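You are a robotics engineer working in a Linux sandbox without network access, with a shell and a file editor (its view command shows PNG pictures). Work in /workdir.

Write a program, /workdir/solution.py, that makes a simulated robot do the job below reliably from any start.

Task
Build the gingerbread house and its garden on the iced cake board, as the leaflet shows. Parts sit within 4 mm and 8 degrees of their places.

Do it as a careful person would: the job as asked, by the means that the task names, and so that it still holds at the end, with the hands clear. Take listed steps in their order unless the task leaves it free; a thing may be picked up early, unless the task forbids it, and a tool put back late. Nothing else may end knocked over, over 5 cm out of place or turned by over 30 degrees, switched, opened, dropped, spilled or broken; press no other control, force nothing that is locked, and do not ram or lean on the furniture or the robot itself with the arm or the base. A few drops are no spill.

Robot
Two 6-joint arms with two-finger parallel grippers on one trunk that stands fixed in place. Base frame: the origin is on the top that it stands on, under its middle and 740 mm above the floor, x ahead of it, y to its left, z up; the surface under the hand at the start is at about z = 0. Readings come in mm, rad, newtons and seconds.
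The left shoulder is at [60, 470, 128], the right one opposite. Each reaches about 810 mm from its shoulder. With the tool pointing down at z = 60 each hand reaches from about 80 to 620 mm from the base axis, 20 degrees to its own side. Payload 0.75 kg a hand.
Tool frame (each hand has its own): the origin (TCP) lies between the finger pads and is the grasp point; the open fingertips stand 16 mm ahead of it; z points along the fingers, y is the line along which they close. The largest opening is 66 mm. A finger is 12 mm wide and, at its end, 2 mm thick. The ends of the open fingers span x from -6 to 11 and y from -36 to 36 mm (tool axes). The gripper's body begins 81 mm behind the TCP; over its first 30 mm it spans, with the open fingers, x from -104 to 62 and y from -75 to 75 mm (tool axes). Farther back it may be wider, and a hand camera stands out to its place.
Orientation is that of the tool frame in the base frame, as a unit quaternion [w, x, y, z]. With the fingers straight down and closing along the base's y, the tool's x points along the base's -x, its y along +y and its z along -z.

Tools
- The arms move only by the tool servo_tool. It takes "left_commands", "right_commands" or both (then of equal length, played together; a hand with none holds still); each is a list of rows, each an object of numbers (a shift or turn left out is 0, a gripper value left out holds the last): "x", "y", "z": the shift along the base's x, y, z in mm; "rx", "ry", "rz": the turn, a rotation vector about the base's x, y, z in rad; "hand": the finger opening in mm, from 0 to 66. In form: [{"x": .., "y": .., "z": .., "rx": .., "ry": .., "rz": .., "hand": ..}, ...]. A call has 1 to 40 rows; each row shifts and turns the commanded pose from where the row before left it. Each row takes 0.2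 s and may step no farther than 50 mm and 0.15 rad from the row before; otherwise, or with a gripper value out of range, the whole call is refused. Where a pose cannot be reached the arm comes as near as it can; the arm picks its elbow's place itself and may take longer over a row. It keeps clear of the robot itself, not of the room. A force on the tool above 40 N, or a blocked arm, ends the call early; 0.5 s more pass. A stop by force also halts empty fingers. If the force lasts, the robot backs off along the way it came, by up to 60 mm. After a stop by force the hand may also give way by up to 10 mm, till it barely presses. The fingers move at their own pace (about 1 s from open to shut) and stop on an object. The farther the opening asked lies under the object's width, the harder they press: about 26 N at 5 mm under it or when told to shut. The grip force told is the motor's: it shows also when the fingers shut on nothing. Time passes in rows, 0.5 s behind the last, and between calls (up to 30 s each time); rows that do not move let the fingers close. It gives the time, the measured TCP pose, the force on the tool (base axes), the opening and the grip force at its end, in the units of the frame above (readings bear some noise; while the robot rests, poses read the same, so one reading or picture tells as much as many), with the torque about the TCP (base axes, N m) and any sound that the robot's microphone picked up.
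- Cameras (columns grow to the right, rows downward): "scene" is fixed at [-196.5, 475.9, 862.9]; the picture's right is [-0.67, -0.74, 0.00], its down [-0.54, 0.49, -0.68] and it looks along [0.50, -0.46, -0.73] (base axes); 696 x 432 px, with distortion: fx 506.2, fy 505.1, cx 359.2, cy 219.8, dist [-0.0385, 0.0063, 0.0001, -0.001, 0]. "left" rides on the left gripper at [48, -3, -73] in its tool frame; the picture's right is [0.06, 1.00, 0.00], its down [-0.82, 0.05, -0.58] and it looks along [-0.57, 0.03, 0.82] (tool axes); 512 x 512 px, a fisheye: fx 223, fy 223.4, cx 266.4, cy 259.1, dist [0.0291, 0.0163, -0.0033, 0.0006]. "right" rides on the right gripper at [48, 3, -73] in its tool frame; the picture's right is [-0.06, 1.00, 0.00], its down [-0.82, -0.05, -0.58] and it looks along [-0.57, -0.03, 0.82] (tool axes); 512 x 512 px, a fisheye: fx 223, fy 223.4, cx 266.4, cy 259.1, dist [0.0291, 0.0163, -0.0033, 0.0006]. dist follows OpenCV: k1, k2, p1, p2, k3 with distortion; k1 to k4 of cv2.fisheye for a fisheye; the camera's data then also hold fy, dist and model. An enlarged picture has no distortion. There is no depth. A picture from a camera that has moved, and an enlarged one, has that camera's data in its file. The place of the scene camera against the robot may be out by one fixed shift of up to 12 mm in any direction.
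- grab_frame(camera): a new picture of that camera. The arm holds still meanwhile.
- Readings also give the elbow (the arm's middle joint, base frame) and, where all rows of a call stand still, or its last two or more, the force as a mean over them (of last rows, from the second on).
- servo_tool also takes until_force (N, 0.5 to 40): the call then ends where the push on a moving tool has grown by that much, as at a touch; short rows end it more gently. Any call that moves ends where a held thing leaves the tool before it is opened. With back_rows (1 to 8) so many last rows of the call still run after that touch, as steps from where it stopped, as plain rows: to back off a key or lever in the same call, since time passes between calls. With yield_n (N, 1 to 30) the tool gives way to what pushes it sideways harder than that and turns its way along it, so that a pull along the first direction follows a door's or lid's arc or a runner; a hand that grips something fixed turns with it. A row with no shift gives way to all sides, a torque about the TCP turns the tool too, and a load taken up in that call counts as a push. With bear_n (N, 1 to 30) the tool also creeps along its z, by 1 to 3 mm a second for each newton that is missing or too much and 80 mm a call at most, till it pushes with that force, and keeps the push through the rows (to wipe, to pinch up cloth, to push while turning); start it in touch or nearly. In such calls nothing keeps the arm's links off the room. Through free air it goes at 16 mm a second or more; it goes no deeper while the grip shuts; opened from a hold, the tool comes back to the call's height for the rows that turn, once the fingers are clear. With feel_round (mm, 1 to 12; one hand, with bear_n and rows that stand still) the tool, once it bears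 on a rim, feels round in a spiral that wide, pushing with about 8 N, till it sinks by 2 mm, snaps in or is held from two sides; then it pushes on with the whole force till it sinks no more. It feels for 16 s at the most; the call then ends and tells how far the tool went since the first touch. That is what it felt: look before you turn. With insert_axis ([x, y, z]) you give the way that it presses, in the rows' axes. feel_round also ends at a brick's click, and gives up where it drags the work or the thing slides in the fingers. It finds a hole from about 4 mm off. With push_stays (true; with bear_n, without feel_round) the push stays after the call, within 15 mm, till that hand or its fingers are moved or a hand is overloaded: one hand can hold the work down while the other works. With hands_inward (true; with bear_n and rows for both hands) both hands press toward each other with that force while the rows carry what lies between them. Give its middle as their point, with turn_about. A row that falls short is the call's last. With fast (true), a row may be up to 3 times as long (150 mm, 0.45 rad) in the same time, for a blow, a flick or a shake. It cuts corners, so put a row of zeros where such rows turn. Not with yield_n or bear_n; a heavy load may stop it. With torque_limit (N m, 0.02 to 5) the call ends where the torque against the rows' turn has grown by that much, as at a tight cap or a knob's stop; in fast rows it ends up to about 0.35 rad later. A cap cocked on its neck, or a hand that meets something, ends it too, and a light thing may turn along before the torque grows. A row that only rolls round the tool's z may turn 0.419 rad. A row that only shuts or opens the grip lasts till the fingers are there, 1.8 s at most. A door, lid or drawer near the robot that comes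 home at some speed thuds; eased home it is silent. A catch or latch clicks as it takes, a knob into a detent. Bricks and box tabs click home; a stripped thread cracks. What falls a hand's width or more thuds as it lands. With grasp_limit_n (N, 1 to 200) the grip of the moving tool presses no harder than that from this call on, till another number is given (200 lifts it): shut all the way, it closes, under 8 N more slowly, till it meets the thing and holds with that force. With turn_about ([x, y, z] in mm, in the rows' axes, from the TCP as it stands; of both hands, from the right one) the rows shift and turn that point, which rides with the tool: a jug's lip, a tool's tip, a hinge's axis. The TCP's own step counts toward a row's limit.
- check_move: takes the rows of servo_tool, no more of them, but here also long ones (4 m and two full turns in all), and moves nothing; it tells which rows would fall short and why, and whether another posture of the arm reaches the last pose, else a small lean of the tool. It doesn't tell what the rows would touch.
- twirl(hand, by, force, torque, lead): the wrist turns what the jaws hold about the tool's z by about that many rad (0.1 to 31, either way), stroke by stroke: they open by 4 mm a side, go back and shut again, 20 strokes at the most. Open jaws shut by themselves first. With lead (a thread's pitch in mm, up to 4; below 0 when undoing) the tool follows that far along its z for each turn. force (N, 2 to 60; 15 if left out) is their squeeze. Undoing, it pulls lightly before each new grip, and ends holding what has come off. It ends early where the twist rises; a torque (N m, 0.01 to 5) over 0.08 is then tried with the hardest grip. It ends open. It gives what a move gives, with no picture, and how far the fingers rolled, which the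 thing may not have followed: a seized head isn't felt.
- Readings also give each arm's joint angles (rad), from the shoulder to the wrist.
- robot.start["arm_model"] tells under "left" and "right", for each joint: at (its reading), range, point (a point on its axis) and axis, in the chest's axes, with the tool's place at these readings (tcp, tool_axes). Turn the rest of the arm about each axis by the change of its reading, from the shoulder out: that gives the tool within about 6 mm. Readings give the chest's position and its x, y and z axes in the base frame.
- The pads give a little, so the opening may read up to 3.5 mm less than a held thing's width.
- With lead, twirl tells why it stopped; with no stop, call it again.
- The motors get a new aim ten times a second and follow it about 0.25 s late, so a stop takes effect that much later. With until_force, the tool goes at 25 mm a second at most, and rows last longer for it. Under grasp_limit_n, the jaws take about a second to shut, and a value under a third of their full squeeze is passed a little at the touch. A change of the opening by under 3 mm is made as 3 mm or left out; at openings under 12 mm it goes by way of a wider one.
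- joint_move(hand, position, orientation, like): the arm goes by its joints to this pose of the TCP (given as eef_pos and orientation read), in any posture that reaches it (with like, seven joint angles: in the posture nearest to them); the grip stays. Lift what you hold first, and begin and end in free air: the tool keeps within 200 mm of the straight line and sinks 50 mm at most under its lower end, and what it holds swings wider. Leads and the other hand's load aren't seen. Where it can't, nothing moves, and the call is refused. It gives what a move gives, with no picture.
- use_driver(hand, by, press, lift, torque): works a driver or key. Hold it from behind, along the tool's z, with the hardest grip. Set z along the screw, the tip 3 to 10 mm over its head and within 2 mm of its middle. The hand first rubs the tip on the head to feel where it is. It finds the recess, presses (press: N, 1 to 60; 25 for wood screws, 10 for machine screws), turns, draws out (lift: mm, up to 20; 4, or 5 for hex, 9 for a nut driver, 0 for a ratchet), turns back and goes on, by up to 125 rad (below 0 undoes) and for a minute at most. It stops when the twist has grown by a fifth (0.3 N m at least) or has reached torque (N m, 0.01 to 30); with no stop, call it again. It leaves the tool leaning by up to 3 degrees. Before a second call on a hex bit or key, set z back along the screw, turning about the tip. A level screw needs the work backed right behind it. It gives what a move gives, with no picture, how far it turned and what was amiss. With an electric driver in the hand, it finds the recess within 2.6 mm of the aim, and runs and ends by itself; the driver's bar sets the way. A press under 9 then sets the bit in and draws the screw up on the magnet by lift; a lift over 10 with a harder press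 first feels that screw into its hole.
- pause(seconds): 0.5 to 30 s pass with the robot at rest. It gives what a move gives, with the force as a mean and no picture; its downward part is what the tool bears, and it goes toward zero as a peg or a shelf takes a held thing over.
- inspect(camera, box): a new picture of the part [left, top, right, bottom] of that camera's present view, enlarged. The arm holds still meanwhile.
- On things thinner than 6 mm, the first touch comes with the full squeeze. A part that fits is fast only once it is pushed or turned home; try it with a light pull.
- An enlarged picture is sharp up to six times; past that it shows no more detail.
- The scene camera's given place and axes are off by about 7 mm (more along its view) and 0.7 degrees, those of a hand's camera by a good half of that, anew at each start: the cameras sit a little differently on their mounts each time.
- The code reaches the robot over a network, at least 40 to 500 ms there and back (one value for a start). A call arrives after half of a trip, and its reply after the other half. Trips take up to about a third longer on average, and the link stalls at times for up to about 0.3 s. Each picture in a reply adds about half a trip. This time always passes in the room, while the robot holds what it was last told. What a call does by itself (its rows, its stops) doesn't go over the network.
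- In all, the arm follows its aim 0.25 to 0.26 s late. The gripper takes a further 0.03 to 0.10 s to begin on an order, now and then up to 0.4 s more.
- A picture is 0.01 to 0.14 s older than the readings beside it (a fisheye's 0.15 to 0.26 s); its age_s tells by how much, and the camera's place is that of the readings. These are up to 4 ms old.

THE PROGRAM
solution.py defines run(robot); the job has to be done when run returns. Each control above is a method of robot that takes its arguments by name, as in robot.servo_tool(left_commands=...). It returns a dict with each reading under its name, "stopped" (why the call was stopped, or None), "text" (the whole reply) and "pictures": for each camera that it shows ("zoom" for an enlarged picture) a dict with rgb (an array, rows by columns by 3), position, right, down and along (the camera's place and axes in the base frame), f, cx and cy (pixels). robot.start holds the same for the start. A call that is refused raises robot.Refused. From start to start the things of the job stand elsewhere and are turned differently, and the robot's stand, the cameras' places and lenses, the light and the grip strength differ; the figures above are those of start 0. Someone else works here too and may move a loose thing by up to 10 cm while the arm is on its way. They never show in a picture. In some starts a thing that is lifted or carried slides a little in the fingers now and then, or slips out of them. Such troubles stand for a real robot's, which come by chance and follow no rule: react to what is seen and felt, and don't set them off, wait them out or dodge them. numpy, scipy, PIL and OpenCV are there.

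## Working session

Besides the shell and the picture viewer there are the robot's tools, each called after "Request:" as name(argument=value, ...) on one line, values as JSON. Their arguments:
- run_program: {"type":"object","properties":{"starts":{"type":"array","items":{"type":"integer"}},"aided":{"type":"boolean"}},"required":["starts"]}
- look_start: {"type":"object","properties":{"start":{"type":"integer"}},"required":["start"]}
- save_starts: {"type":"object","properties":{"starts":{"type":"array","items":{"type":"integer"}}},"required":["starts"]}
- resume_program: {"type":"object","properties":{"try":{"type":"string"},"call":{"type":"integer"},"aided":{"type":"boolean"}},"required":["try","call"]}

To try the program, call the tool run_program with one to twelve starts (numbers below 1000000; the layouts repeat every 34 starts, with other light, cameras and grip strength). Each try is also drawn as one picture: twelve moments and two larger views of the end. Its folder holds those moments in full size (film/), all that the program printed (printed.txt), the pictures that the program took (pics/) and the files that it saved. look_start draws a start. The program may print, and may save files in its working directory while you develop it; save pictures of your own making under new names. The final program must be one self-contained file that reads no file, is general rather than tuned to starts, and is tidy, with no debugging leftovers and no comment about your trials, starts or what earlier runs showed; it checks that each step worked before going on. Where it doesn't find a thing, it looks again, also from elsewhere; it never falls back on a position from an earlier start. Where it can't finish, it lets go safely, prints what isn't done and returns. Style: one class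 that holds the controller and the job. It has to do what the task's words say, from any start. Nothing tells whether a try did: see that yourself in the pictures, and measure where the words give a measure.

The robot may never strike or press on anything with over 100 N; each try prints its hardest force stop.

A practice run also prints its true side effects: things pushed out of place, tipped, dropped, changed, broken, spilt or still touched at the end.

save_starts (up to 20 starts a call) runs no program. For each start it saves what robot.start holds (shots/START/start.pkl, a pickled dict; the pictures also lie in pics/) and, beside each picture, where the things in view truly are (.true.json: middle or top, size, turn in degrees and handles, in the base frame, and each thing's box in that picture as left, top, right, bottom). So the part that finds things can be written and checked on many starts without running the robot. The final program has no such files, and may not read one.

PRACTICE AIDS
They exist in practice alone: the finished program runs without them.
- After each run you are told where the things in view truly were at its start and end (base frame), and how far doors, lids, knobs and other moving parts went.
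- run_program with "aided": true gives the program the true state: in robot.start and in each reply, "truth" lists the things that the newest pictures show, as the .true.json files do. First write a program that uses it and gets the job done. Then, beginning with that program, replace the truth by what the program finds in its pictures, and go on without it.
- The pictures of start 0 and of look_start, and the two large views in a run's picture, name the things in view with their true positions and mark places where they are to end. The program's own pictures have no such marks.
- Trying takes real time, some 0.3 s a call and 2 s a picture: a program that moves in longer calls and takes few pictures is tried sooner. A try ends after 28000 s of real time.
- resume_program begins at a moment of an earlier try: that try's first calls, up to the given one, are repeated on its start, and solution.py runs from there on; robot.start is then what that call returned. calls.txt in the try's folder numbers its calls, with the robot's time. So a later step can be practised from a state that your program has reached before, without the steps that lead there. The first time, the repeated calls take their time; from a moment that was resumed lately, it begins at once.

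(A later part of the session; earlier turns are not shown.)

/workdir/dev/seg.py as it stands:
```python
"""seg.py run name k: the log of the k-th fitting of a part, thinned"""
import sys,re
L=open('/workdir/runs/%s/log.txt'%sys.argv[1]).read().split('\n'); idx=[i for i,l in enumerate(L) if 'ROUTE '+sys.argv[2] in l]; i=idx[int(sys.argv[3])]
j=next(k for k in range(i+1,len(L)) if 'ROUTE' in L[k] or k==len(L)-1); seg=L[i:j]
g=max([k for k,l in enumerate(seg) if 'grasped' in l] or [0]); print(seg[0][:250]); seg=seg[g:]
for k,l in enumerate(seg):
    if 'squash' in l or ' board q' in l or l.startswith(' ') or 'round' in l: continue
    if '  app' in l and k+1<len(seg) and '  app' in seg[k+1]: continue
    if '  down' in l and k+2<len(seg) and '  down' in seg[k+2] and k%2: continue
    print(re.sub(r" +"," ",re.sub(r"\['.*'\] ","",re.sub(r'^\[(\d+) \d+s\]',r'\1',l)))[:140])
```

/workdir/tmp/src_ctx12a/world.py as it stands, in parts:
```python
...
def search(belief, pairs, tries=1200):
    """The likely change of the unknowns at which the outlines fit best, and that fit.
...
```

```bash
cd /workdir; grep -E 'ROUTE|PLACED|DOWN|TROUBLE|EXAM|CAL' runs/021_start150/log.txt | cut -c1-170 | head -40; python3 dev/seg.py 021_start150 wall 0 | head -70
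```

```text
[25 51s] CAL left 6 [1.11 1.13 1.09] [-0.51 -0.57  0.59  0.08 -1.36 -1.15 -0.01 -0.    0.22 -0.01] [-3.43 -3.03 -4.17 -0.13  0.22  0.55]
[46 99s] CAL right 6 [0.89 0.88 0.86] [-0.41 -0.3   0.48  1.39 -1.6   0.15 -0.03  0.12 -0.27 -0.09] [  3.02   1.8  -12.7    0.02   0.23   0.03]
[75 285s] ROUTE window gable [('left', array([ 0.,  0., 92.]), array([-0.26,  0.  , -0.97]))] 0.26003703497076147
[128 391s] DOWN 0 True height -0.0 top 0.1
[133 398s] PLACED window gable attempt 0 True miss 0.66 mm 0.31 deg
[133 399s] ROUTE doorway gable [('left', array([ 0.,  0., 92.]), array([ 0.,  0., -1.]))] 0.004490141489094768
[186 500s] DOWN 0 True height 0.2 top 0.2
[191 509s] PLACED doorway gable attempt 0 True miss 0.50 mm 0.09 deg
[191 516s] ROUTE wall [('left', array([-52.,   0.,  46.]), array([ 0.5 ,  0.  , -0.87]))] 12.35146562736085
[265 648s] DOWN 0 True height 18.6 top 18.8
[279 678s] DOWN 1 True height 17.9 top 18.1
[297 716s] DOWN 2 True height 17.6 top 17.8
[327 778s] DOWN 3 True height 18.0 top 18.1
[379 891s] DOWN 4 True height 10.1 top 20.0
[432 1003s] DOWN 5 True height 37.2 top 55.1
[465 1067s] DOWN 6 True height 40.0 top 40.4
[481 1099s] DOWN 7 True height 40.2 top 40.3
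[482 1103s] TROUBLE wall the wall does not go in
[492 1124s] ROUTE wall [('left', array([-56.,  -0.,  41.]), array([ 0.09,  0.  , -1.  ])), ('right', array([46.,  0., 40.]), array([-0.97,  0.  ,  0.26])), ('left', array
[593 1293s] DOWN 0 True height 16.0 top 19.8
[638 1372s] DOWN 1 True height 13.1 top 19.2
[686 1459s] DOWN 2 True height 17.3 top 19.7
[743 1553s] DOWN 3 True height 14.3 top 19.2
[789 1631s] DOWN 4 True height 16.6 top 19.3
[836 1709s] DOWN 5 True height 15.2 top 18.7
[886 1790s] DOWN 6 True height 15.3 top 19.6
[932 1865s] DOWN 7 True height 15.1 top 19.7
[933 1871s] TROUBLE wall the wall does not go in
[948 1893s] ROUTE wall [('left', array([-26.,   0.,  45.]), array([-0.9 ,  0.01, -0.43])), ('right', array([-52.,   0.,  27.]), array([-0.5 ,  0.  ,  0.87])), ('left', ar
[1058 2109s] DOWN 0 True height 16.7 top 20.2
[1103 2166s] DOWN 1 True height 17.4 top 20.6
[1141 2220s] DOWN 2 True height 16.8 top 20.3
[1175 2266s] DOWN 3 True height 16.8 top 20.1
[1210 2310s] DOWN 4 True height 17.2 top 19.8
[1247 2361s] DOWN 5 True height 17.7 top 20.9
[1284 2411s] DOWN 6 True height 19.1 top 22.7
[1324 2466s] DOWN 7 True height 16.7 top 21.3
[1325 2471s] TROUBLE wall the wall does not go in
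[1340 2490s] ROUTE wall [('right', array([-4.,  0., 41.]), array([ 0.59, -0.01, -0.81])), ('left', array([-46.,   0.,  40.]), array([0.87, 0.  , 0.5 ])), ('right', array(
[1417 2619s] DOWN 0 True height 17.1 top 19.9
[191 516s] ROUTE wall [('left', array([-52.,   0.,  46.]), array([ 0.5 ,  0.  , -0.87]))] 12.35146562736085
206 grasped 5.0 7.0 [-0.26 -0.38 -0.39] [-0.25 -0.23 -0.19]
208 down lost 0.0 h 16.9 [-0.29 0.12 0. ] [-0.35 -0.3 -0.08] [-1.2, 0.5, -9.0]
210 down lost 0.0 h 5.0 [ 0.16 -0.31 0. ] [-0.43 -0.21 -0.05] [-1.0, 2.0, -7.9]
211 down lost 0.0 h -1.7 [ 0.31 -0. 0. ] [ 0.08 -0.07 0.15] [0.5, -1.0, -7.6]
211 way left 2 [ 75. 35. 56. -29. 82. 77.]
212 way right 1 [ 31. 23. 85. 51. 76. -65.]
215 see lr wall q0.83 moved [-3.2 0. 0.2] [0.2 2.3 0. ] err [-0.9 0.6 0.4] 0.8
217 see lr window gable q0.83 moved [-0.1 -0. 0. ] [ 0. -0.1 -0. ] err [-0.5 0.1 -0.1] -0.0
217 see lr doorway gable q0.75 moved [-0.1 -0.1 0.1] [ 0. -0. -0.] err [-0.3 -0.1 0.2] 0.9
217 see lr wall q0.80 moved [-0. 0. -0.] [ 0. -0. 0.] err [-0.8 0.5 0.7] 0.9
219 app -0.08 lost 0.0 [ 0.69 -0.21 0. ] [-0.04 -0.35 -0.33] [3.7, -18.9, 2.1]
221 see lr window gable q0.76 moved [-0. -0. 0.] [-0. 0. -0.] err [-0.5 0.1 -0.1] -0.0
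221 see lr doorway gable q0.69 moved [-0. -0. -0.] [ 0. -0. -0.] err [-0.3 -0.1 0.2] 0.9
221 see lr wall q0.81 moved [-0.3 0.1 -0.1] [0.1 0.2 0.1] err [-0.4 0.1 0.6] 0.3
236 app -2.01 lost 0.0 [ 0.09 -0.17 0. ] [-0.13 0.03 0.23] [2.3, -13.8, 3.7]
239 down lost 1.9 h 78.8 [-0.57 -0.44 -0. ] [-0.14 0.14 -0.14] [2.5, -5.5, 4.7]
241 down lost 0.0 h 73.1 [ 0.21 -0.17 0. ] [-0.07 0.13 0. ] [1.9, -7.2, 5.2]
243 down lost 0.0 h 65.6 [ 0.28 -0.1 0. ] [0.01 0.25 0.14] [1.1, -5.7, 5.7]
245 down lost 1.4 h 60.7 [-0.11 -0.05 -0. ] [-0.18 0.13 -0.04] [-1.6, -0.3, 4.2]
247 down lost 0.0 h 55.0 [ 0.06 -0.31 0. ] [-0.12 -0.02 -0.26] [0.6, -2.0, 3.8]
249 down lost 0.0 h 50.2 [-0.48 0.37 -0. ] [ 0.13 0.07 -0.31] [1.4, -4.3, 4.7]
251 down lost 0.0 h 42.4 [ 0.79 -0.82 0. ] [-0.19 -0.16 -0.05] [1.3, -5.1, 5.2]
253 down lost 0.0 h 37.2 [ 0.25 -0.17 0. ] [-0.05 0.04 -0.13] [-0.2, -1.1, 4.6]
255 down lost 0.0 h 32.7 [-0.52 0.37 -0. ] [ 0.17 0.17 -0.07] [-0.7, -1.0, 5.3]
257 down lost 0.0 h 25.4 [ 0.44 -0.62 0. ] [-0.05 0.05 -0.14] [-0.5, -0.3, 4.3]
259 down lost 0.8 h 22.0 [-0.91 0.78 -0. ] [0.11 0.26 0.14] [0.4, -3.7, 5.1]
261 down lost 2.0 h 20.1 [-1.28 0.95 -0. ] [0.36 0.71 0.1 ] [1.3, -7.8, 12.4]
262 down lost 3.2 h 19.6 [-1.37 0.87 -0. ] [ 0.39 0.81 -0.01] [1.7, -9.4, 13.9]
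265 see lr window gable q0.75 moved [-0.1 -0.2 0.1] [-0. 1.6 0. ] err [-1.3 0.6 -0. ] 0.0
265 see lr doorway gable q0.67 moved [ 0. -0.1 -0.1] [0.1 2. 0.3] err [-0.2 0.9 1. ] 0.2
265 see lr wall q0.71 moved [-0.3 0.4 -0.4] [0.2 0.7 0.3] err [-0.8 0.9 0.3] 0.3
265 DOWN 0 True height 18.6 top 18.8
266 app 0.39 lost 0.0 [0.68 0.72 0. ] [ 0.04 -0.15 -0.53] [3.1, -14.5, -2.5]
268 see lr window gable q0.74 moved [-0.1 0. 0. ] [-0. -1.5 0.3] err [-0.4 0.1 0.1] 0.3
268 see lr doorway gable q0.71 moved [ 0.4 -0.1 0. ] [-0.1 -2.1 -0. ] err [-0.2 0.2 0. ] 0.1
268 see lr wall q0.75 moved [-0.1 -0.1 0.2] [-0.3 -0.1 -0.1] err [-0.8 0.1 0.2] 0.4
271 app 1.35 lost 0.9 [ 0.24 -0.29 0. ] [ 0.32 0.15 -0.27] [-0.8, 2.9, 2.5]
272 down lost 0.2 h 22.7 [ 0.13 -0.19 0. ] [ 0.15 0.18 -0.08] [-2.0, 3.6, 4.2]
274 down lost 3.0 h 21.9 [-1.22 0.56 -0. ] [ 0.4 0.39 -0.12] [0.8, -1.6, 8.5]
275 down lost 3.1 h 20.7 [-0.18 1.04 -0. ] [0.47 0.38 0.02] [0.4, -2.3, 9.8]
276 down lost 4.4 h 20.2 [-0.56 1.26 -0. ] [0.58 0.38 0.05] [0.5, -6.7, 12.4]
279 see lr window gable q0.70 moved [ 0.2 -0.2 0. ] [-0. 0.4 -0.4] err [-1.2 -0.4 0.1] -0.1
279 see lr doorway gable q0.64 moved [-0.4 0. -0.2] [ 0. 2.3 -0.2] err [-0.2 -0. 0.8] -0.1
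279 see lr wall q0.75 moved [ 0.1 0.2 -0.4] [0.1 0.2 0.2] err [-0.6 0.6 -0.3] 0.0
279 DOWN 1 True height 17.9 top 18.1
285 app 0.56 lost 1.3 [0.12 0.2 0. ] [ 0.4 0.05 -0.03] [0.6, -6.5, 5.2]
287 see lr window gable q0.72 moved [0.1 0.1 0.1] [ 0. -0.3 -0.1] err [-1.2 0.4 0.2] -0.2
287 see lr doorway gable q0.74 moved [0.2 0.7 0.2] [-0. -2.2 -0.2] err [0.1 0.2 0.1] 0.7
287 see lr wall q0.73 moved [-0.1 -0. -0.4] [ 0.2 0.1 -0.1] err [-0.1 0.8 0.5] 0.6
290 app 0.55 lost 0.0 [ 0.1 0.27 -0. ] [ 0.03 -0.11 0.16] [0.8, -7.0, 4.6]
291 down lost 0.0 h 21.1 [-0.8 0.33 -0. ] [0.29 0.13 0.11] [1.8, -7.6, 6.7]
293 down lost 2.4 h 20.0 [-1.2 0.49 -0. ] [0.3 0.58 0.11] [1.0, -7.5, 10.4]
294 down lost 3.6 h 19.5 [-0.87 0.53 -0. ] [0.44 0.44 0.03] [0.1, -2.5, 10.2]
297 see lr window gable q0.73 moved [ 0. -0.1 -0. ] [-0. -0. 0.1] err [-0.2 0.4 0.1] -0.1
297 see lr doorway gable q0.73 moved [-0.2 0.8 0.1] [ 0.1 2.1 -0.2] err [-0.6 0. 0.2] 0.5
297 see lr wall q0.77 moved [0.2 0.4 0.2] [0. 0. 0.4] err [0.1 0.2 0.3] 0.8
297 DOWN 2 True height 17.6 top 17.8
302 app 0.99 lost 0.4 [0.7 0.81 0. ] [ 0.35 0.01 -0.05] [-0.9, 1.7, 1.7]
304 see lr window gable q0.64 moved [-0.4 -0. 0.1] [ 0.2 -0. -0.4] err [0. 0. 0.2] 0.6
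304 see lr doorway gable q0.72 moved [ 0.2 -0.1 -0.1] [-0.1 -2.1 0.1] err [0.4 0.2 0.1] 0.6
304 see lr wall q0.69 moved [-0.2 0.1 -0. ] [-0.1 -0.1 0. ] err [-0.3 0.2 0.2] 0.9
319 app -0.01 lost 0.3 [0.77 0.21 0. ] [-0.15 -0.22 -0.06] [2.4, -10.8, -2.6]
321 down lost 0.5 h 20.7 [-0.15 0.14 -0. ] [0.28 0.44 0.17] [4.8, -18.4, 2.7]
323 down lost 3.6 h 20.1 [-0.36 -0.05 -0. ] [0.31 0.22 0.07] [-3.1, 12.0, 5.1]
324 down lost 5.5 h 20.0 [-0.76 0.13 -0. ] [ 0.49 0.32 -0.12] [-2.7, 8.0, 7.5]
327 see lr window gable q0.75 moved [ 0.3 -0.3 0.1] [0. 0.7 0.2] err [ 0.9 -0.1 -0.6] -0.2
327 see lr doorway gable q0.65 moved [-0.3 -0.3 -0.2] [0.1 2.4 0. ] err [0. 0.1 0.9] -0.3
327 see lr wall q0.75 moved [-0.1 0.3 -0.3] [0.3 0.3 0.3] err [ 0.8 -0. -0.2] -0.8
327 DOWN 3 True height 18.0 top 18.1Exception ignored on flushing sys.stdout:
BrokenPipeError: [Errno 32] Broken pipe
```

```bash
cd /workdir; for s in 138 139 141 144 146 152 154; do echo == $s; grep -E 'ROUTE wall' runs/021_start$s/log.txt | sed 's/array//g; s/  */ /g' | cut -c1-200; grep -E 'DOWN [1-9]' runs/021_start$s/log.txt | wc -l; grep PLACED runs/021_start$s/log.txt | grep -v 'attempt 0' | cut -d' ' -f4- | tr '\n' ';'; echo; done; python3 dev/seg.py 021_start150 wall 0 2>/dev/null | sed -n 70,112p
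```

```text
== 138
[175 464s] ROUTE wall [('left', ([ 0., 0., 46.]), ([ 0., 0., -1.]))] 1.244696179166477
[241 596s] ROUTE wall [('left', ([ 0., 0., 46.]), ([ 0., 0., -1.]))] 1.2756114320424814
0

== 139
[164 459s] ROUTE wall [('left', ([-52., 0., 46.]), ([ 0.5 , 0. , -0.87]))] 12.053471383678861
[240 586s] ROUTE wall [('left', ([ 0., 0., 46.]), ([ 0., 0., -1.]))] 1.090976129899573
1
fence attempt 1 True miss 0.94 mm 0.48 deg;
== 141
[206 583s] ROUTE wall [('left', ([-52., 0., 46.]), ([ 0.5 , 0. , -0.87]))] 12.294300130518076
[273 717s] ROUTE wall [('left', ([ 0., 0., 46.]), ([ 0., 0., -1.]))] 1.3607896761602245
0

== 144
[186 462s] ROUTE wall [('left', ([52., 0., 46.]), ([-0.5 , 0. , -0.87]))] 12.555476309484915
[265 584s] ROUTE wall [('left', ([ 0., 0., 46.]), ([ 0., 0., -1.]))] 1.1132698334303994
2
pointed tree attempt 2 True miss 0.68 mm 0.43 deg;
== 146
[202 484s] ROUTE wall [('left', ([ 0., 0., 46.]), ([-0.26, 0. , -0.97])), ('right', ([-26., 0., 53.]), ([ 0.87, 0. , -0.5 ])), ('left', ([-52., 0., 20.]), ([0.71, 0. , 0.71])), ('right', ([ 0., 0., 46
[327 716s] ROUTE wall [('left', ([ 0., 0., 46.]), ([ 0., 0., -1.]))] 1.1534548001098264
2
doorway gable attempt 1 True miss 0.85 mm 0.62 deg;fence attempt 1 True miss 0.70 mm 0.29 deg;
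== 152
[170 434s] ROUTE wall [('left', ([ 0., 0., 46.]), ([ 0., 0., -1.]))] 1.094920469767356
[244 547s] ROUTE wall [('left', ([ 0., 0., 46.]), ([ 0., 0., -1.]))] 0.9680976574133089
2
pointed tree attempt 2 True miss 0.73 mm 0.28 deg;
== 154
[182 455s] ROUTE wall [('left', ([-52., 0., 46.]), ([ 0.5 , 0. , -0.87]))] 12.068152065476092
[261 572s] ROUTE wall [('left', ([ 0., 0., 46.]), ([ 0., 0., -1.]))] 1.093895458151866
2
door attempt 1 True miss 0.92 mm 0.25 deg;cane attempt 1 True miss 1.88 mm 3.89 deg;
327 DOWN 3 True height 18.0 top 18.1
342 app 1.43 lost 3.9 [-0.6 1.26 -0. ] [ 0.53 0.08 -0.34] [-3.5, -2.7, 9.1]
344 see lr window gable q0.53 moved [-0. 0.1 0. ] [-0.3 -0.7 1. ] err [-0. 0.3 0.4] -0.2
344 see lr doorway gable q0.67 moved [ 0.6 -1.2 0.4] [ 0.1 -1.2 0.2] err [ 0.2 -0.4 0.4] -0.1
344 see lr wall q0.74 moved [ 1.5 -0.3 2.3] [-0.6 -2.2 0. ] err [0.3 1.1 0.4] 1.1
359 app -1.56 lost 0.4 [ 0.43 -0.15 0. ] [-0.07 -0.01 0. ] [2.1, -8.1, 0.5]
361 down lost 0.1 h 23.2 [-0.86 0.12 -0. ] [ 0.07 -0.01 -0.08] [3.4, -6.3, 0.0]
363 down lost 0.5 h 20.4 [ 0.03 -0.11 0. ] [ 0.08 0.12 -0.08] [0.8, -0.6, 3.6]
365 down lost 0.0 h 17.0 [-0.54 0.36 -0. ] [0.41 0.32 0.01] [0.9, -4.8, 6.3]
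367 down lost 0.8 h 14.1 [-0.42 -0.27 -0. ] [0.42 0.31 0.01] [-1.4, 9.1, 4.2]
369 down lost 0.0 h 10.2 [-0.33 -0.05 -0. ] [ 0.19 0.2 -0.05] [-2.5, 14.2, 5.8]
371 down lost 1.5 h 8.6 [-0.52 0.94 -0. ] [ 0.45 0.19 -0.1 ] [0.8, -1.1, 12.0]
373 down lost 2.0 h 6.2 [-1.02 1.12 -0. ] [0.53 0.65 0.04] [1.6, -4.1, 13.5]
375 down lost 1.9 h 3.5 [-0.7 0.67 -0. ] [0.42 0.29 0.01] [1.1, -3.1, 14.8]
376 down lost 3.2 h 3.0 [-0.7 0.76 -0. ] [ 0.59 0.28 -0.18] [0.6, -2.4, 18.5]
379 see lr window gable q0.37 [] moved [0. 0. 0.] [0. 0. 0.] err [-0.1 4.3 0.3] 0.8
379 see lr doorway gable q0.41 moved [-0.7 -0.8 -0.1] [ 1.7 -3.6 -0. ] err [2.6 3.6 0.2] -0.1
379 see lr wall q0.62 moved [ 6.5 1.3 12.4] [ 0.3 -9.7 1. ] err [ 0.1 3.7 -0.3] 1.0
379 DOWN 4 True height 10.1 top 20.0
385 app -0.44 lost 0.0 [ 0.27 0.89 -0. ] [ 0.26 0.18 -0.12] [-0.7, 5.0, -2.1]
387 see lr window gable q0.51 moved [ 1.4 -0. -0. ] [0. 0.9 0.9] err [0. 2.5 0.3] 1.7
387 see lr doorway gable q-0.05 [] moved [0. 0. 0.] [0. 0. 0.] err [ 1.2 3.4 -73.8] 0.9
387 see lr wall q0.70 moved [ 1.4 -1.2 -0.9] [-0.5 -0.1 -1. ] err [-0. 5. -0.1] 0.3
390 app -1.16 lost 0.0 [-0.41 0.15 -0. ] [ 0.03 -0.05 0.43] [-7.2, 23.3, -6.5]
392 down lost 0.0 h 68.7 [-0.15 -0.94 0. ] [-0.15 0.02 0.11] [3.3, -8.3, 4.9]
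394 down lost 0.4 h 64.8 [-1.02 1.13 -0. ] [0.1 0.32 0.01] [2.2, -5.9, 6.1]
396 down lost 0.0 h 58.7 [1.33 0.37 0. ] [-0.15 0.02 0.04] [6.6, -23.7, 3.3]
398 down lost 0.0 h 53.4 [-1.88 -0.77 -0. ] [ 0.22 0.44 -0.06] [6.1, -16.4, 6.3]
400 down lost 2.5 h 52.4 [-0.68 -0.09 -0. ] [0.19 0.35 0.03] [0.6, 1.4, 6.9]
402 down lost 1.8 h 49.2 [-1.18 0.19 -0. ] [ 0.46 0.62 -0.17] [3.1, -7.6, 12.3]
404 down lost 0.8 h 45.9 [-0.72 -1.12 -0. ] [-0.12 0.4 -0.18] [-4.6, 17.2, 4.4]
406 down lost 0.0 h 39.6 [0.58 1.2 0. ] [-0.12 -0. 0.38] [-0.5, 2.5, 8.5]
408 down lost 0.8 h 34.4 [3.67 2.33 0. ] [ 0.19 -0.12 0.54] [1.0, -17.2, 13.1]
410 down lost 1.9 h 32.5 [3.75 2.66 0. ] [ 0.71 -0.09 0.27] [-8.4, 2.0, 13.4]
412 down lost 1.3 h 29.4 [-2.99 0.13 -0. ] [0.6 0.06 0.24] [-7.8, 1.5, 14.1]
414 down lost 0.0 h 25.7 [-0.75 -0.9 -0. ] [ 0.48 0.27 -0.38] [-3.5, -10.6, 20.3]
416 down lost 2.1 h 24.4 [0.17 0.29 0. ] [ 0.36 0.06 -0.41] [-5.9, -3.4, 20.0]
418 down lost 0.0 h 20.3 [0.64 0.91 0. ] [0.28 0.3 0.04] [-7.2, -5.9, 22.3]
420 down lost 1.0 h 17.7 [1.29 1.61 0. ] [0.17 0.32 0.59] [-11.1, 1.2, 23.3]
421 down lost 2.5 h 17.4 [1.27 2.15 0. ] [0.11 0.33 0.93] [-11.9, 4.1, 24.8]
424 see lr window gable q0.38 [] moved [0. 0. 0.] [0. 0. 0.] err [-2. 12.3 -0.7] 1.7
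424 see lr doorway gable q0.18 [] moved [0. 0. 0.] [0. 0. 0.] err [ -4.3 9. -13.8] 8.8
428 see lr wall q0.33 [] moved [0. 0. 0.] [0. 0. 0.] err [ -4.9 -4.3 -17.9] 4.7
```

```bash
cd /workdir; ls runs/021_start150 | grep -E '^v0(26[345]|37[789]|43[012]|59[123])'; python3 - <<'E'
import cv2,numpy as np,glob
fs=[]
for n in (263,264,377,378,591,592):
    g=glob.glob('/workdir/runs/021_start150/v%04d?.jpg'%n) or glob.glob('/workdir/runs/021_start150/v%04d?.jpg'%(n+2))
    fs+=g[:1]
print(fs)
ims=[cv2.resize(cv2.imread(f),(440,440)) for f in fs]
while len(ims)<6: ims.append(ims[0]*0)
cv2.imwrite('/workdir/tmp/a.png',np.vstack([np.hstack(ims[:3]),np.hstack(ims[3:])]))
E
```

```text
v0264l.jpg
v0265r.jpg
v0378l.jpg
v0379r.jpg
v0430r.jpg
v0431l.jpg
v0432r.jpg
v0592l.jpg
v0593r.jpg
['/workdir/runs/021_start150/v0265r.jpg', '/workdir/runs/021_start150/v0264l.jpg', '/workdir/runs/021_start150/v0379r.jpg', '/workdir/runs/021_start150/v0378l.jpg', '/workdir/runs/021_start150/v0593r.jpg', '/workdir/runs/021_start150/v0592l.jpg']
```

View /workdir/tmp/a.png

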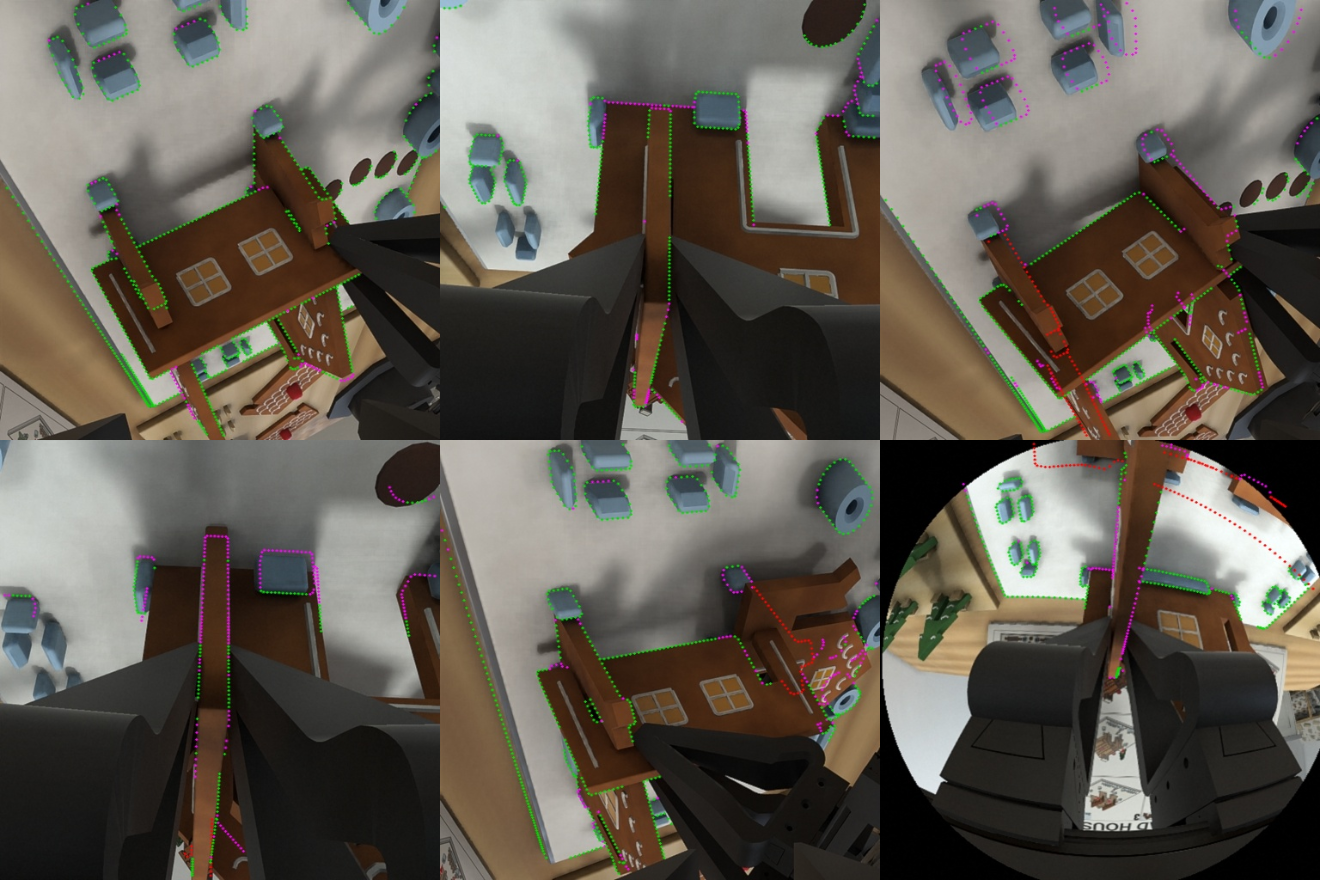

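```bash
cd /workdir; ls runs/021_start138 | grep -v '^v[01]'; cat runs/021_start138/printed.txt; tail -3 runs/021_start138/calls.txt | cut -c1-200; ls runs/021_start138/film | head -20; cat dev/plantest.py; for s in 138 139 141 144 146 152 154; do grep OVER runs/021_start$s/log.txt | awk '{printf "%s %s/%s; ", substr($4,1,4), $(NF-3), $(NF-1)}'; echo; done
```

```text
calls.txt
film
film.png
log.txt
noway194.pkl
pics
printed.txt
rows.pkl
snap
solution.py
start.pkl
survey78.pkl
The house and its garden are built.
17 placed 1116 calls 273 pics 2232 s 402 MB
1114 2211.1 s servo_tool
1115 2211.4 s grab_frame
1116 2218.1 s servo_tool
00_0s.png
01_59s.png
02_126s.png
03_193s.png
04_342s.png
05_531s.png
06_820s.png
07_1064s.png
08_1317s.png
09_1538s.png
10_1893s.png
11_2218s.png
from dv import *
from plan import *
K=make_kinds(); B=board_body()
NAMES={'gingerbread wall':'wall','gingerbread roof':'roof','split-top tree biscuit':'split-top tree','pointed tree biscuit':'pointed tree','gingerbread fence':'fence','candy cane':'cane','chocolate door biscuit':'door'}
def truth_of(s):
    out={}
    for c in ('scene','left','right'):
        f=f'/workdir/shots/{s}/pics/000_{c}.true.json'
        if not os.path.exists(f): continue
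        d=json.load(open(f))
        for t in (d if isinstance(d,list) else d['things']): out[(t['name'],tuple(t['centre']))]=t
    return list(out.values())
def layout(s,rng):
    parts=[]; fixed=[ROOM]; board=None
    for t in truth_of(s):
        n=NAMES.get(t['name'],t['name']); T=pose(*t['centre'][:2],10 if n!='roof' else max(0,t['centre'][2]-12),t['yaw'])
        if 'board' in n: board=placed(B,pose(*t['centre'][:2],0,t['yaw'])); continue
        if n not in K: continue
        if n=='cane': T=T@pose(-11); cy=T[1,3]
        parts.append(Record(name=n,body=K[n].body,T=T))
    parts.append(Record(name='lollipop',body=K['lollipop'].body,T=pose(285,cy-8,10,-90)))
    parts.append(Record(name='chimney',body=K['chimney'].body,T=pose(rng.uniform(140,220),cy+rng.uniform(40,130),10,rng.uniform(0,180))))
    for p in parts:
        h=K[p.name].holder
        if h: fixed.append(placed(solid((OTHER,[block((-h,h),(-9,9) if h not in(10,11) else (-h,h),(-10,12.5 if h not in (10,11) else 17))])),p.T))
    return board,parts,fixed
def tilt(T): return np.degrees(np.arccos(np.clip(-T[2,2],-1,1)))
if __name__=='__main__':
  for s in map(int,sys.argv[1:]):
    rng=np.random.default_rng(s); board,parts,fixed=layout(s,rng); off={h:np.radians(rng.normal(size=6)*1.5) for h in SIDE}
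    joints=lambda h,T:backward(h,T)-off[h]; out=[]; t0=time.time(); done=[]
    for n,G,e in LEAFLET:
        c=[p for p in parts if p.name==n and not any(p is d for d in done)]
        if not c: out.append(n[:2]+':?'); continue
        p=c[0]; things=fixed+[board]+[q for q in parts if q is not p]
        goals=[(raised(board.T@G@tw,d),e+4-d,d/4) for tw in K[n].twins for d in ((0,4,8) if n=='pointed tree' else (0,))]
        t=time.time(); r=plan_route(K[n],(p.T,22,0),goals,things,joints)
        out.append(n[:2]+':'+(''.join(l.hand[0] for l in r)+'%.0f/%.0f=%.0f'%(tilt(p.T@r[0].grasp.T),tilt(r[-1].end@r[-1].grasp.T),r[0].cost) if r else 'NONE')+('(%ds)'%(time.time()-t) if time.time()-t>4 else ''))
        p.T=board.T@G; done.append(p)
    print(s,board.T[:2,3],round(heading(board.T)),' '.join(out),'%.0fs'%(time.time()-t0))
door 0.49/1.63; chim 1.30/0.54; poin 2.36/2.33; poin 1.63/0.53; fenc 0.62/0.59; fenc 0.85/0.49; loll 2.55/5.04; cane 2.11/3.88; cane 2.12/4.06; 
door 0.41/0.33; chim 1.20/1.17; poin 0.56/0.45; poin 1.43/0.83; fenc 0.59/0.80; fenc 0.80/0.37; loll 0.87/0.69; cane 1.97/4.17; cane 1.90/3.80; 
door 1.08/0.45; chim 0.91/0.50; poin 1.39/0.85; poin 2.67/1.89; fenc 0.39/0.24; fenc 0.64/0.48; loll 1.82/3.51; cane 1.83/3.72; cane 1.98/4.15; 
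door 0.83/0.29; chim 0.92/1.13; poin 0.20/0.44; poin 2.67/1.03; fenc 1.22/1.23; fenc 0.56/0.72; loll 1.90/3.40; cane 1.90/4.10; cane 1.83/3.85; 
door 0.77/0.69; chim 1.08/1.01; poin 1.65/0.88; poin 1.90/1.06; fenc 0.54/0.79; fenc 0.87/0.23; loll 0.74/0.96; cane 2.03/4.49; cane 1.77/3.92; 
door 0.96/0.67; chim 1.70/0.49; poin 0.85/1.78; poin 1.06/1.40; fenc 0.73/0.37; fenc 0.48/2.13; loll 2.18/3.76; cane 1.95/3.96; cane 1.93/4.20; 
door 0.93/0.28; chim 2.43/0.91; poin 0.52/1.33; poin 2.80/1.42; fenc 0.50/0.58; fenc 0.34/0.62; loll 1.64/2.29; cane 2.11/4.18; cane 1.83/3.83; 
```

```bash
cd /workdir; cat > tmp/nb.py <<'E'
import re,glob,collections,numpy as np
D=collections.defaultdict(list)
for f in sorted(glob.glob('/workdir/runs/021_*/log.txt')+glob.glob('/workdir/runs/018_*/log.txt')):
    if '150' in f: continue
    name=None
    for l in open(f):
        m=re.search(r'ROUTE (.*?) \[',l)
        if m: name=m[1]
        if 'OVER' in l: break
        m=re.search(r'see (\w+) (.*?) q(\S+)',l)
        if m and name and m[2] not in('board','finger'): D[name,m[2]].append(float(m[3]))
for k,v in D.items(): v=np.sort(v); print(k,len(v),v[:4],'med',np.median(v),'<.4:',(v<.4).sum())
E
python3 tmp/nb.py; grep -n -B14 -A22 'TROUBLE' runs/021_start141/log.txt | grep -v -E 'board q|squash|  File|  \^|raise|action|self\.' | sed -E "s/\['.*'\] //; s/ +/ /g" | cut -c1-150
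```

```text
('window gable', 'window gable') 121 [0.53 0.54 0.56 0.56] med 0.81 <.4: 0
('doorway gable', 'doorway gable') 123 [0.65 0.66 0.67 0.68] med 0.77 <.4: 0
('wall', 'wall') 257 [0.57 0.59 0.6  0.6 ] med 0.76 <.4: 0
('wall', 'window gable') 142 [0.44 0.46 0.47 0.55] med 0.77 <.4: 0
('wall', 'doorway gable') 142 [0.4  0.46 0.48 0.48] med 0.735 <.4: 0
('door', 'door') 150 [0.38 0.39 0.42 0.42] med 0.655 <.4: 2
('roof', 'roof') 330 [0.15 0.16 0.2  0.23] med 0.77 <.4: 5
('roof', 'window gable') 142 [0.   0.34 0.39 0.41] med 0.76 <.4: 3
('roof', 'doorway gable') 142 [0.   0.   0.33 0.41] med 0.73 <.4: 3
('chimney', 'chimney') 141 [0.17 0.3  0.36 0.38] med 0.69 <.4: 5
('chimney', 'roof') 108 [0.47 0.5  0.52 0.54] med 0.725 <.4: 0
('split-top tree', 'split-top tree') 215 [0.74 0.74 0.75 0.79] med 0.9 <.4: 0
('pointed tree', 'pointed tree') 275 [0.72 0.74 0.75 0.77] med 0.91 <.4: 0
('pointed tree', 'split-top tree') 169 [0.37 0.39 0.45 0.54] med 0.9 <.4: 2
('fence', 'fence') 204 [0.5  0.55 0.59 0.6 ] med 0.79 <.4: 0
('lollipop', 'lollipop') 119 [0.43 0.45 0.45 0.47] med 0.68 <.4: 0
('cane', 'cane') 304 [0. 0. 0. 0.] med 0.77 <.4: 20
('cane', 'door') 52 [0. 0. 0. 0.] med 0.08 <.4: 44
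('cane', 'chimney') 52 [-0.09  0.    0.38  0.46] med 0.63 <.4: 3
('cane', 'pointed tree') 104 [0. 0. 0. 0.] med 0.88 <.4: 32
('cane', 'fence') 104 [0. 0. 0. 0.] med 0.42 <.4: 46
('cane', 'lollipop') 52 [0. 0. 0. 0.] med 0.49 <.4: 14
812-[700 1574s] down lost 0.1 h 7.8 [-0.03 0.72 0. ] [ 0.08 0.4 -0.04] [2.9, -1.2, 4.0]
813-[701 1576s] down lost 0.0 h 5.1 [-0.14 -0.35 -0. ] [ 0.08 0.17 -0.05] [-0.9, 0.0, 3.2]
814-[702 1578s] down lost 0.0 h 2.7 [-0.45 0.17 -0. ] [ 0.08 0.17 -0.05] [8.0, -5.6, 8.6]
815-[703 1581s] down lost 1.9 h 2.6 [-0.34 0.98 0. ] [ 0.39 0.04 -0.25] [7.8, -4.2, 12.9]
816-[704 1584s] down lost 3.3 h 2.2 [-0.24 0.8 0. ] [ 0.5 0.04 -0.28] [13.9, -8.6, 16.5]
820-[707 1589s] see lr split-top tree q0.90 moved [0.2 0.5 0.3] [ 0.5 -0.3 -0.4] err [-0.4 -0.6 0.5] -0.2
821-[707 1589s] DOWN 0 True height 0.7 top 0.9
824-[712 1601s] see lr split-top tree q0.74 moved [-0.2 1.2 0.9] [9. 0.3 0.9] err [-0.7 -0.5 0.3] 0.5
825-[712 1601s] PLACED split-top tree attempt 0 True miss 4.33 mm 8.98 deg
826:[712 1601s] TROUBLE split-top tree the split-top tree does not sit in its place
829- ~~~~~~^^^^^^^^^^^^
832- ~~~~~~~~^^^^^^^^^^^^^^^^^^^^^^^^^^^^^^^^^^^^^^^^^^^^^^^^^^^^^^^^^^^^^^^^^^^
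835-RuntimeError: the split-top tree does not sit in its place
836-[712 1601s] way right 2 [ 17. -14. 98. -0. 96. 17.]
837-[713 1606s] way left 1 [ 41. 38. 54. 8. 101. 89.]
838-[714 1609s] way right 2 [ 84. 54. 41. -61. 81. 93.]
841-[717 1615s] see lr split-top tree q0.89 moved [0. 0.1 0.1] [ 0.2 0.2 -1.3] err [-0.7 -0.4 0.4] -0.8
842-[717 1615s] EXAMINED split-top tree 2 True miss 4.36 mm 9.17 deg
843-[717 1617s] ROUTE split-top tree [('left', array([ 0., 0., 25.]), array([-0. , -0.26, -0.97]))] 3.7800981568569365
844-[717 1618s] way right 2 [ 17. -14. 98. -0. 96. 17.]
845-[719 1625s] way left 1 [ 48. 20. 87. 4. 67. 138.]
846-[721 1628s] see l split-top tree q0.94 moved [0. 0. 0.] [0.1 0. 0.1] err [-0.7 -0.4 0.3] -0.7
847-[721 1628s] app 21.27 lost 0.0 [-0.26 -1.26 0.13] [0.1 0.38 0.43] None
848-[722 1629s] app 13.68 lost 0.0 [ 0.71 0.7 -0.07] [0.65 0.31 0.16] [0.9, 0.3, 5.6]
```

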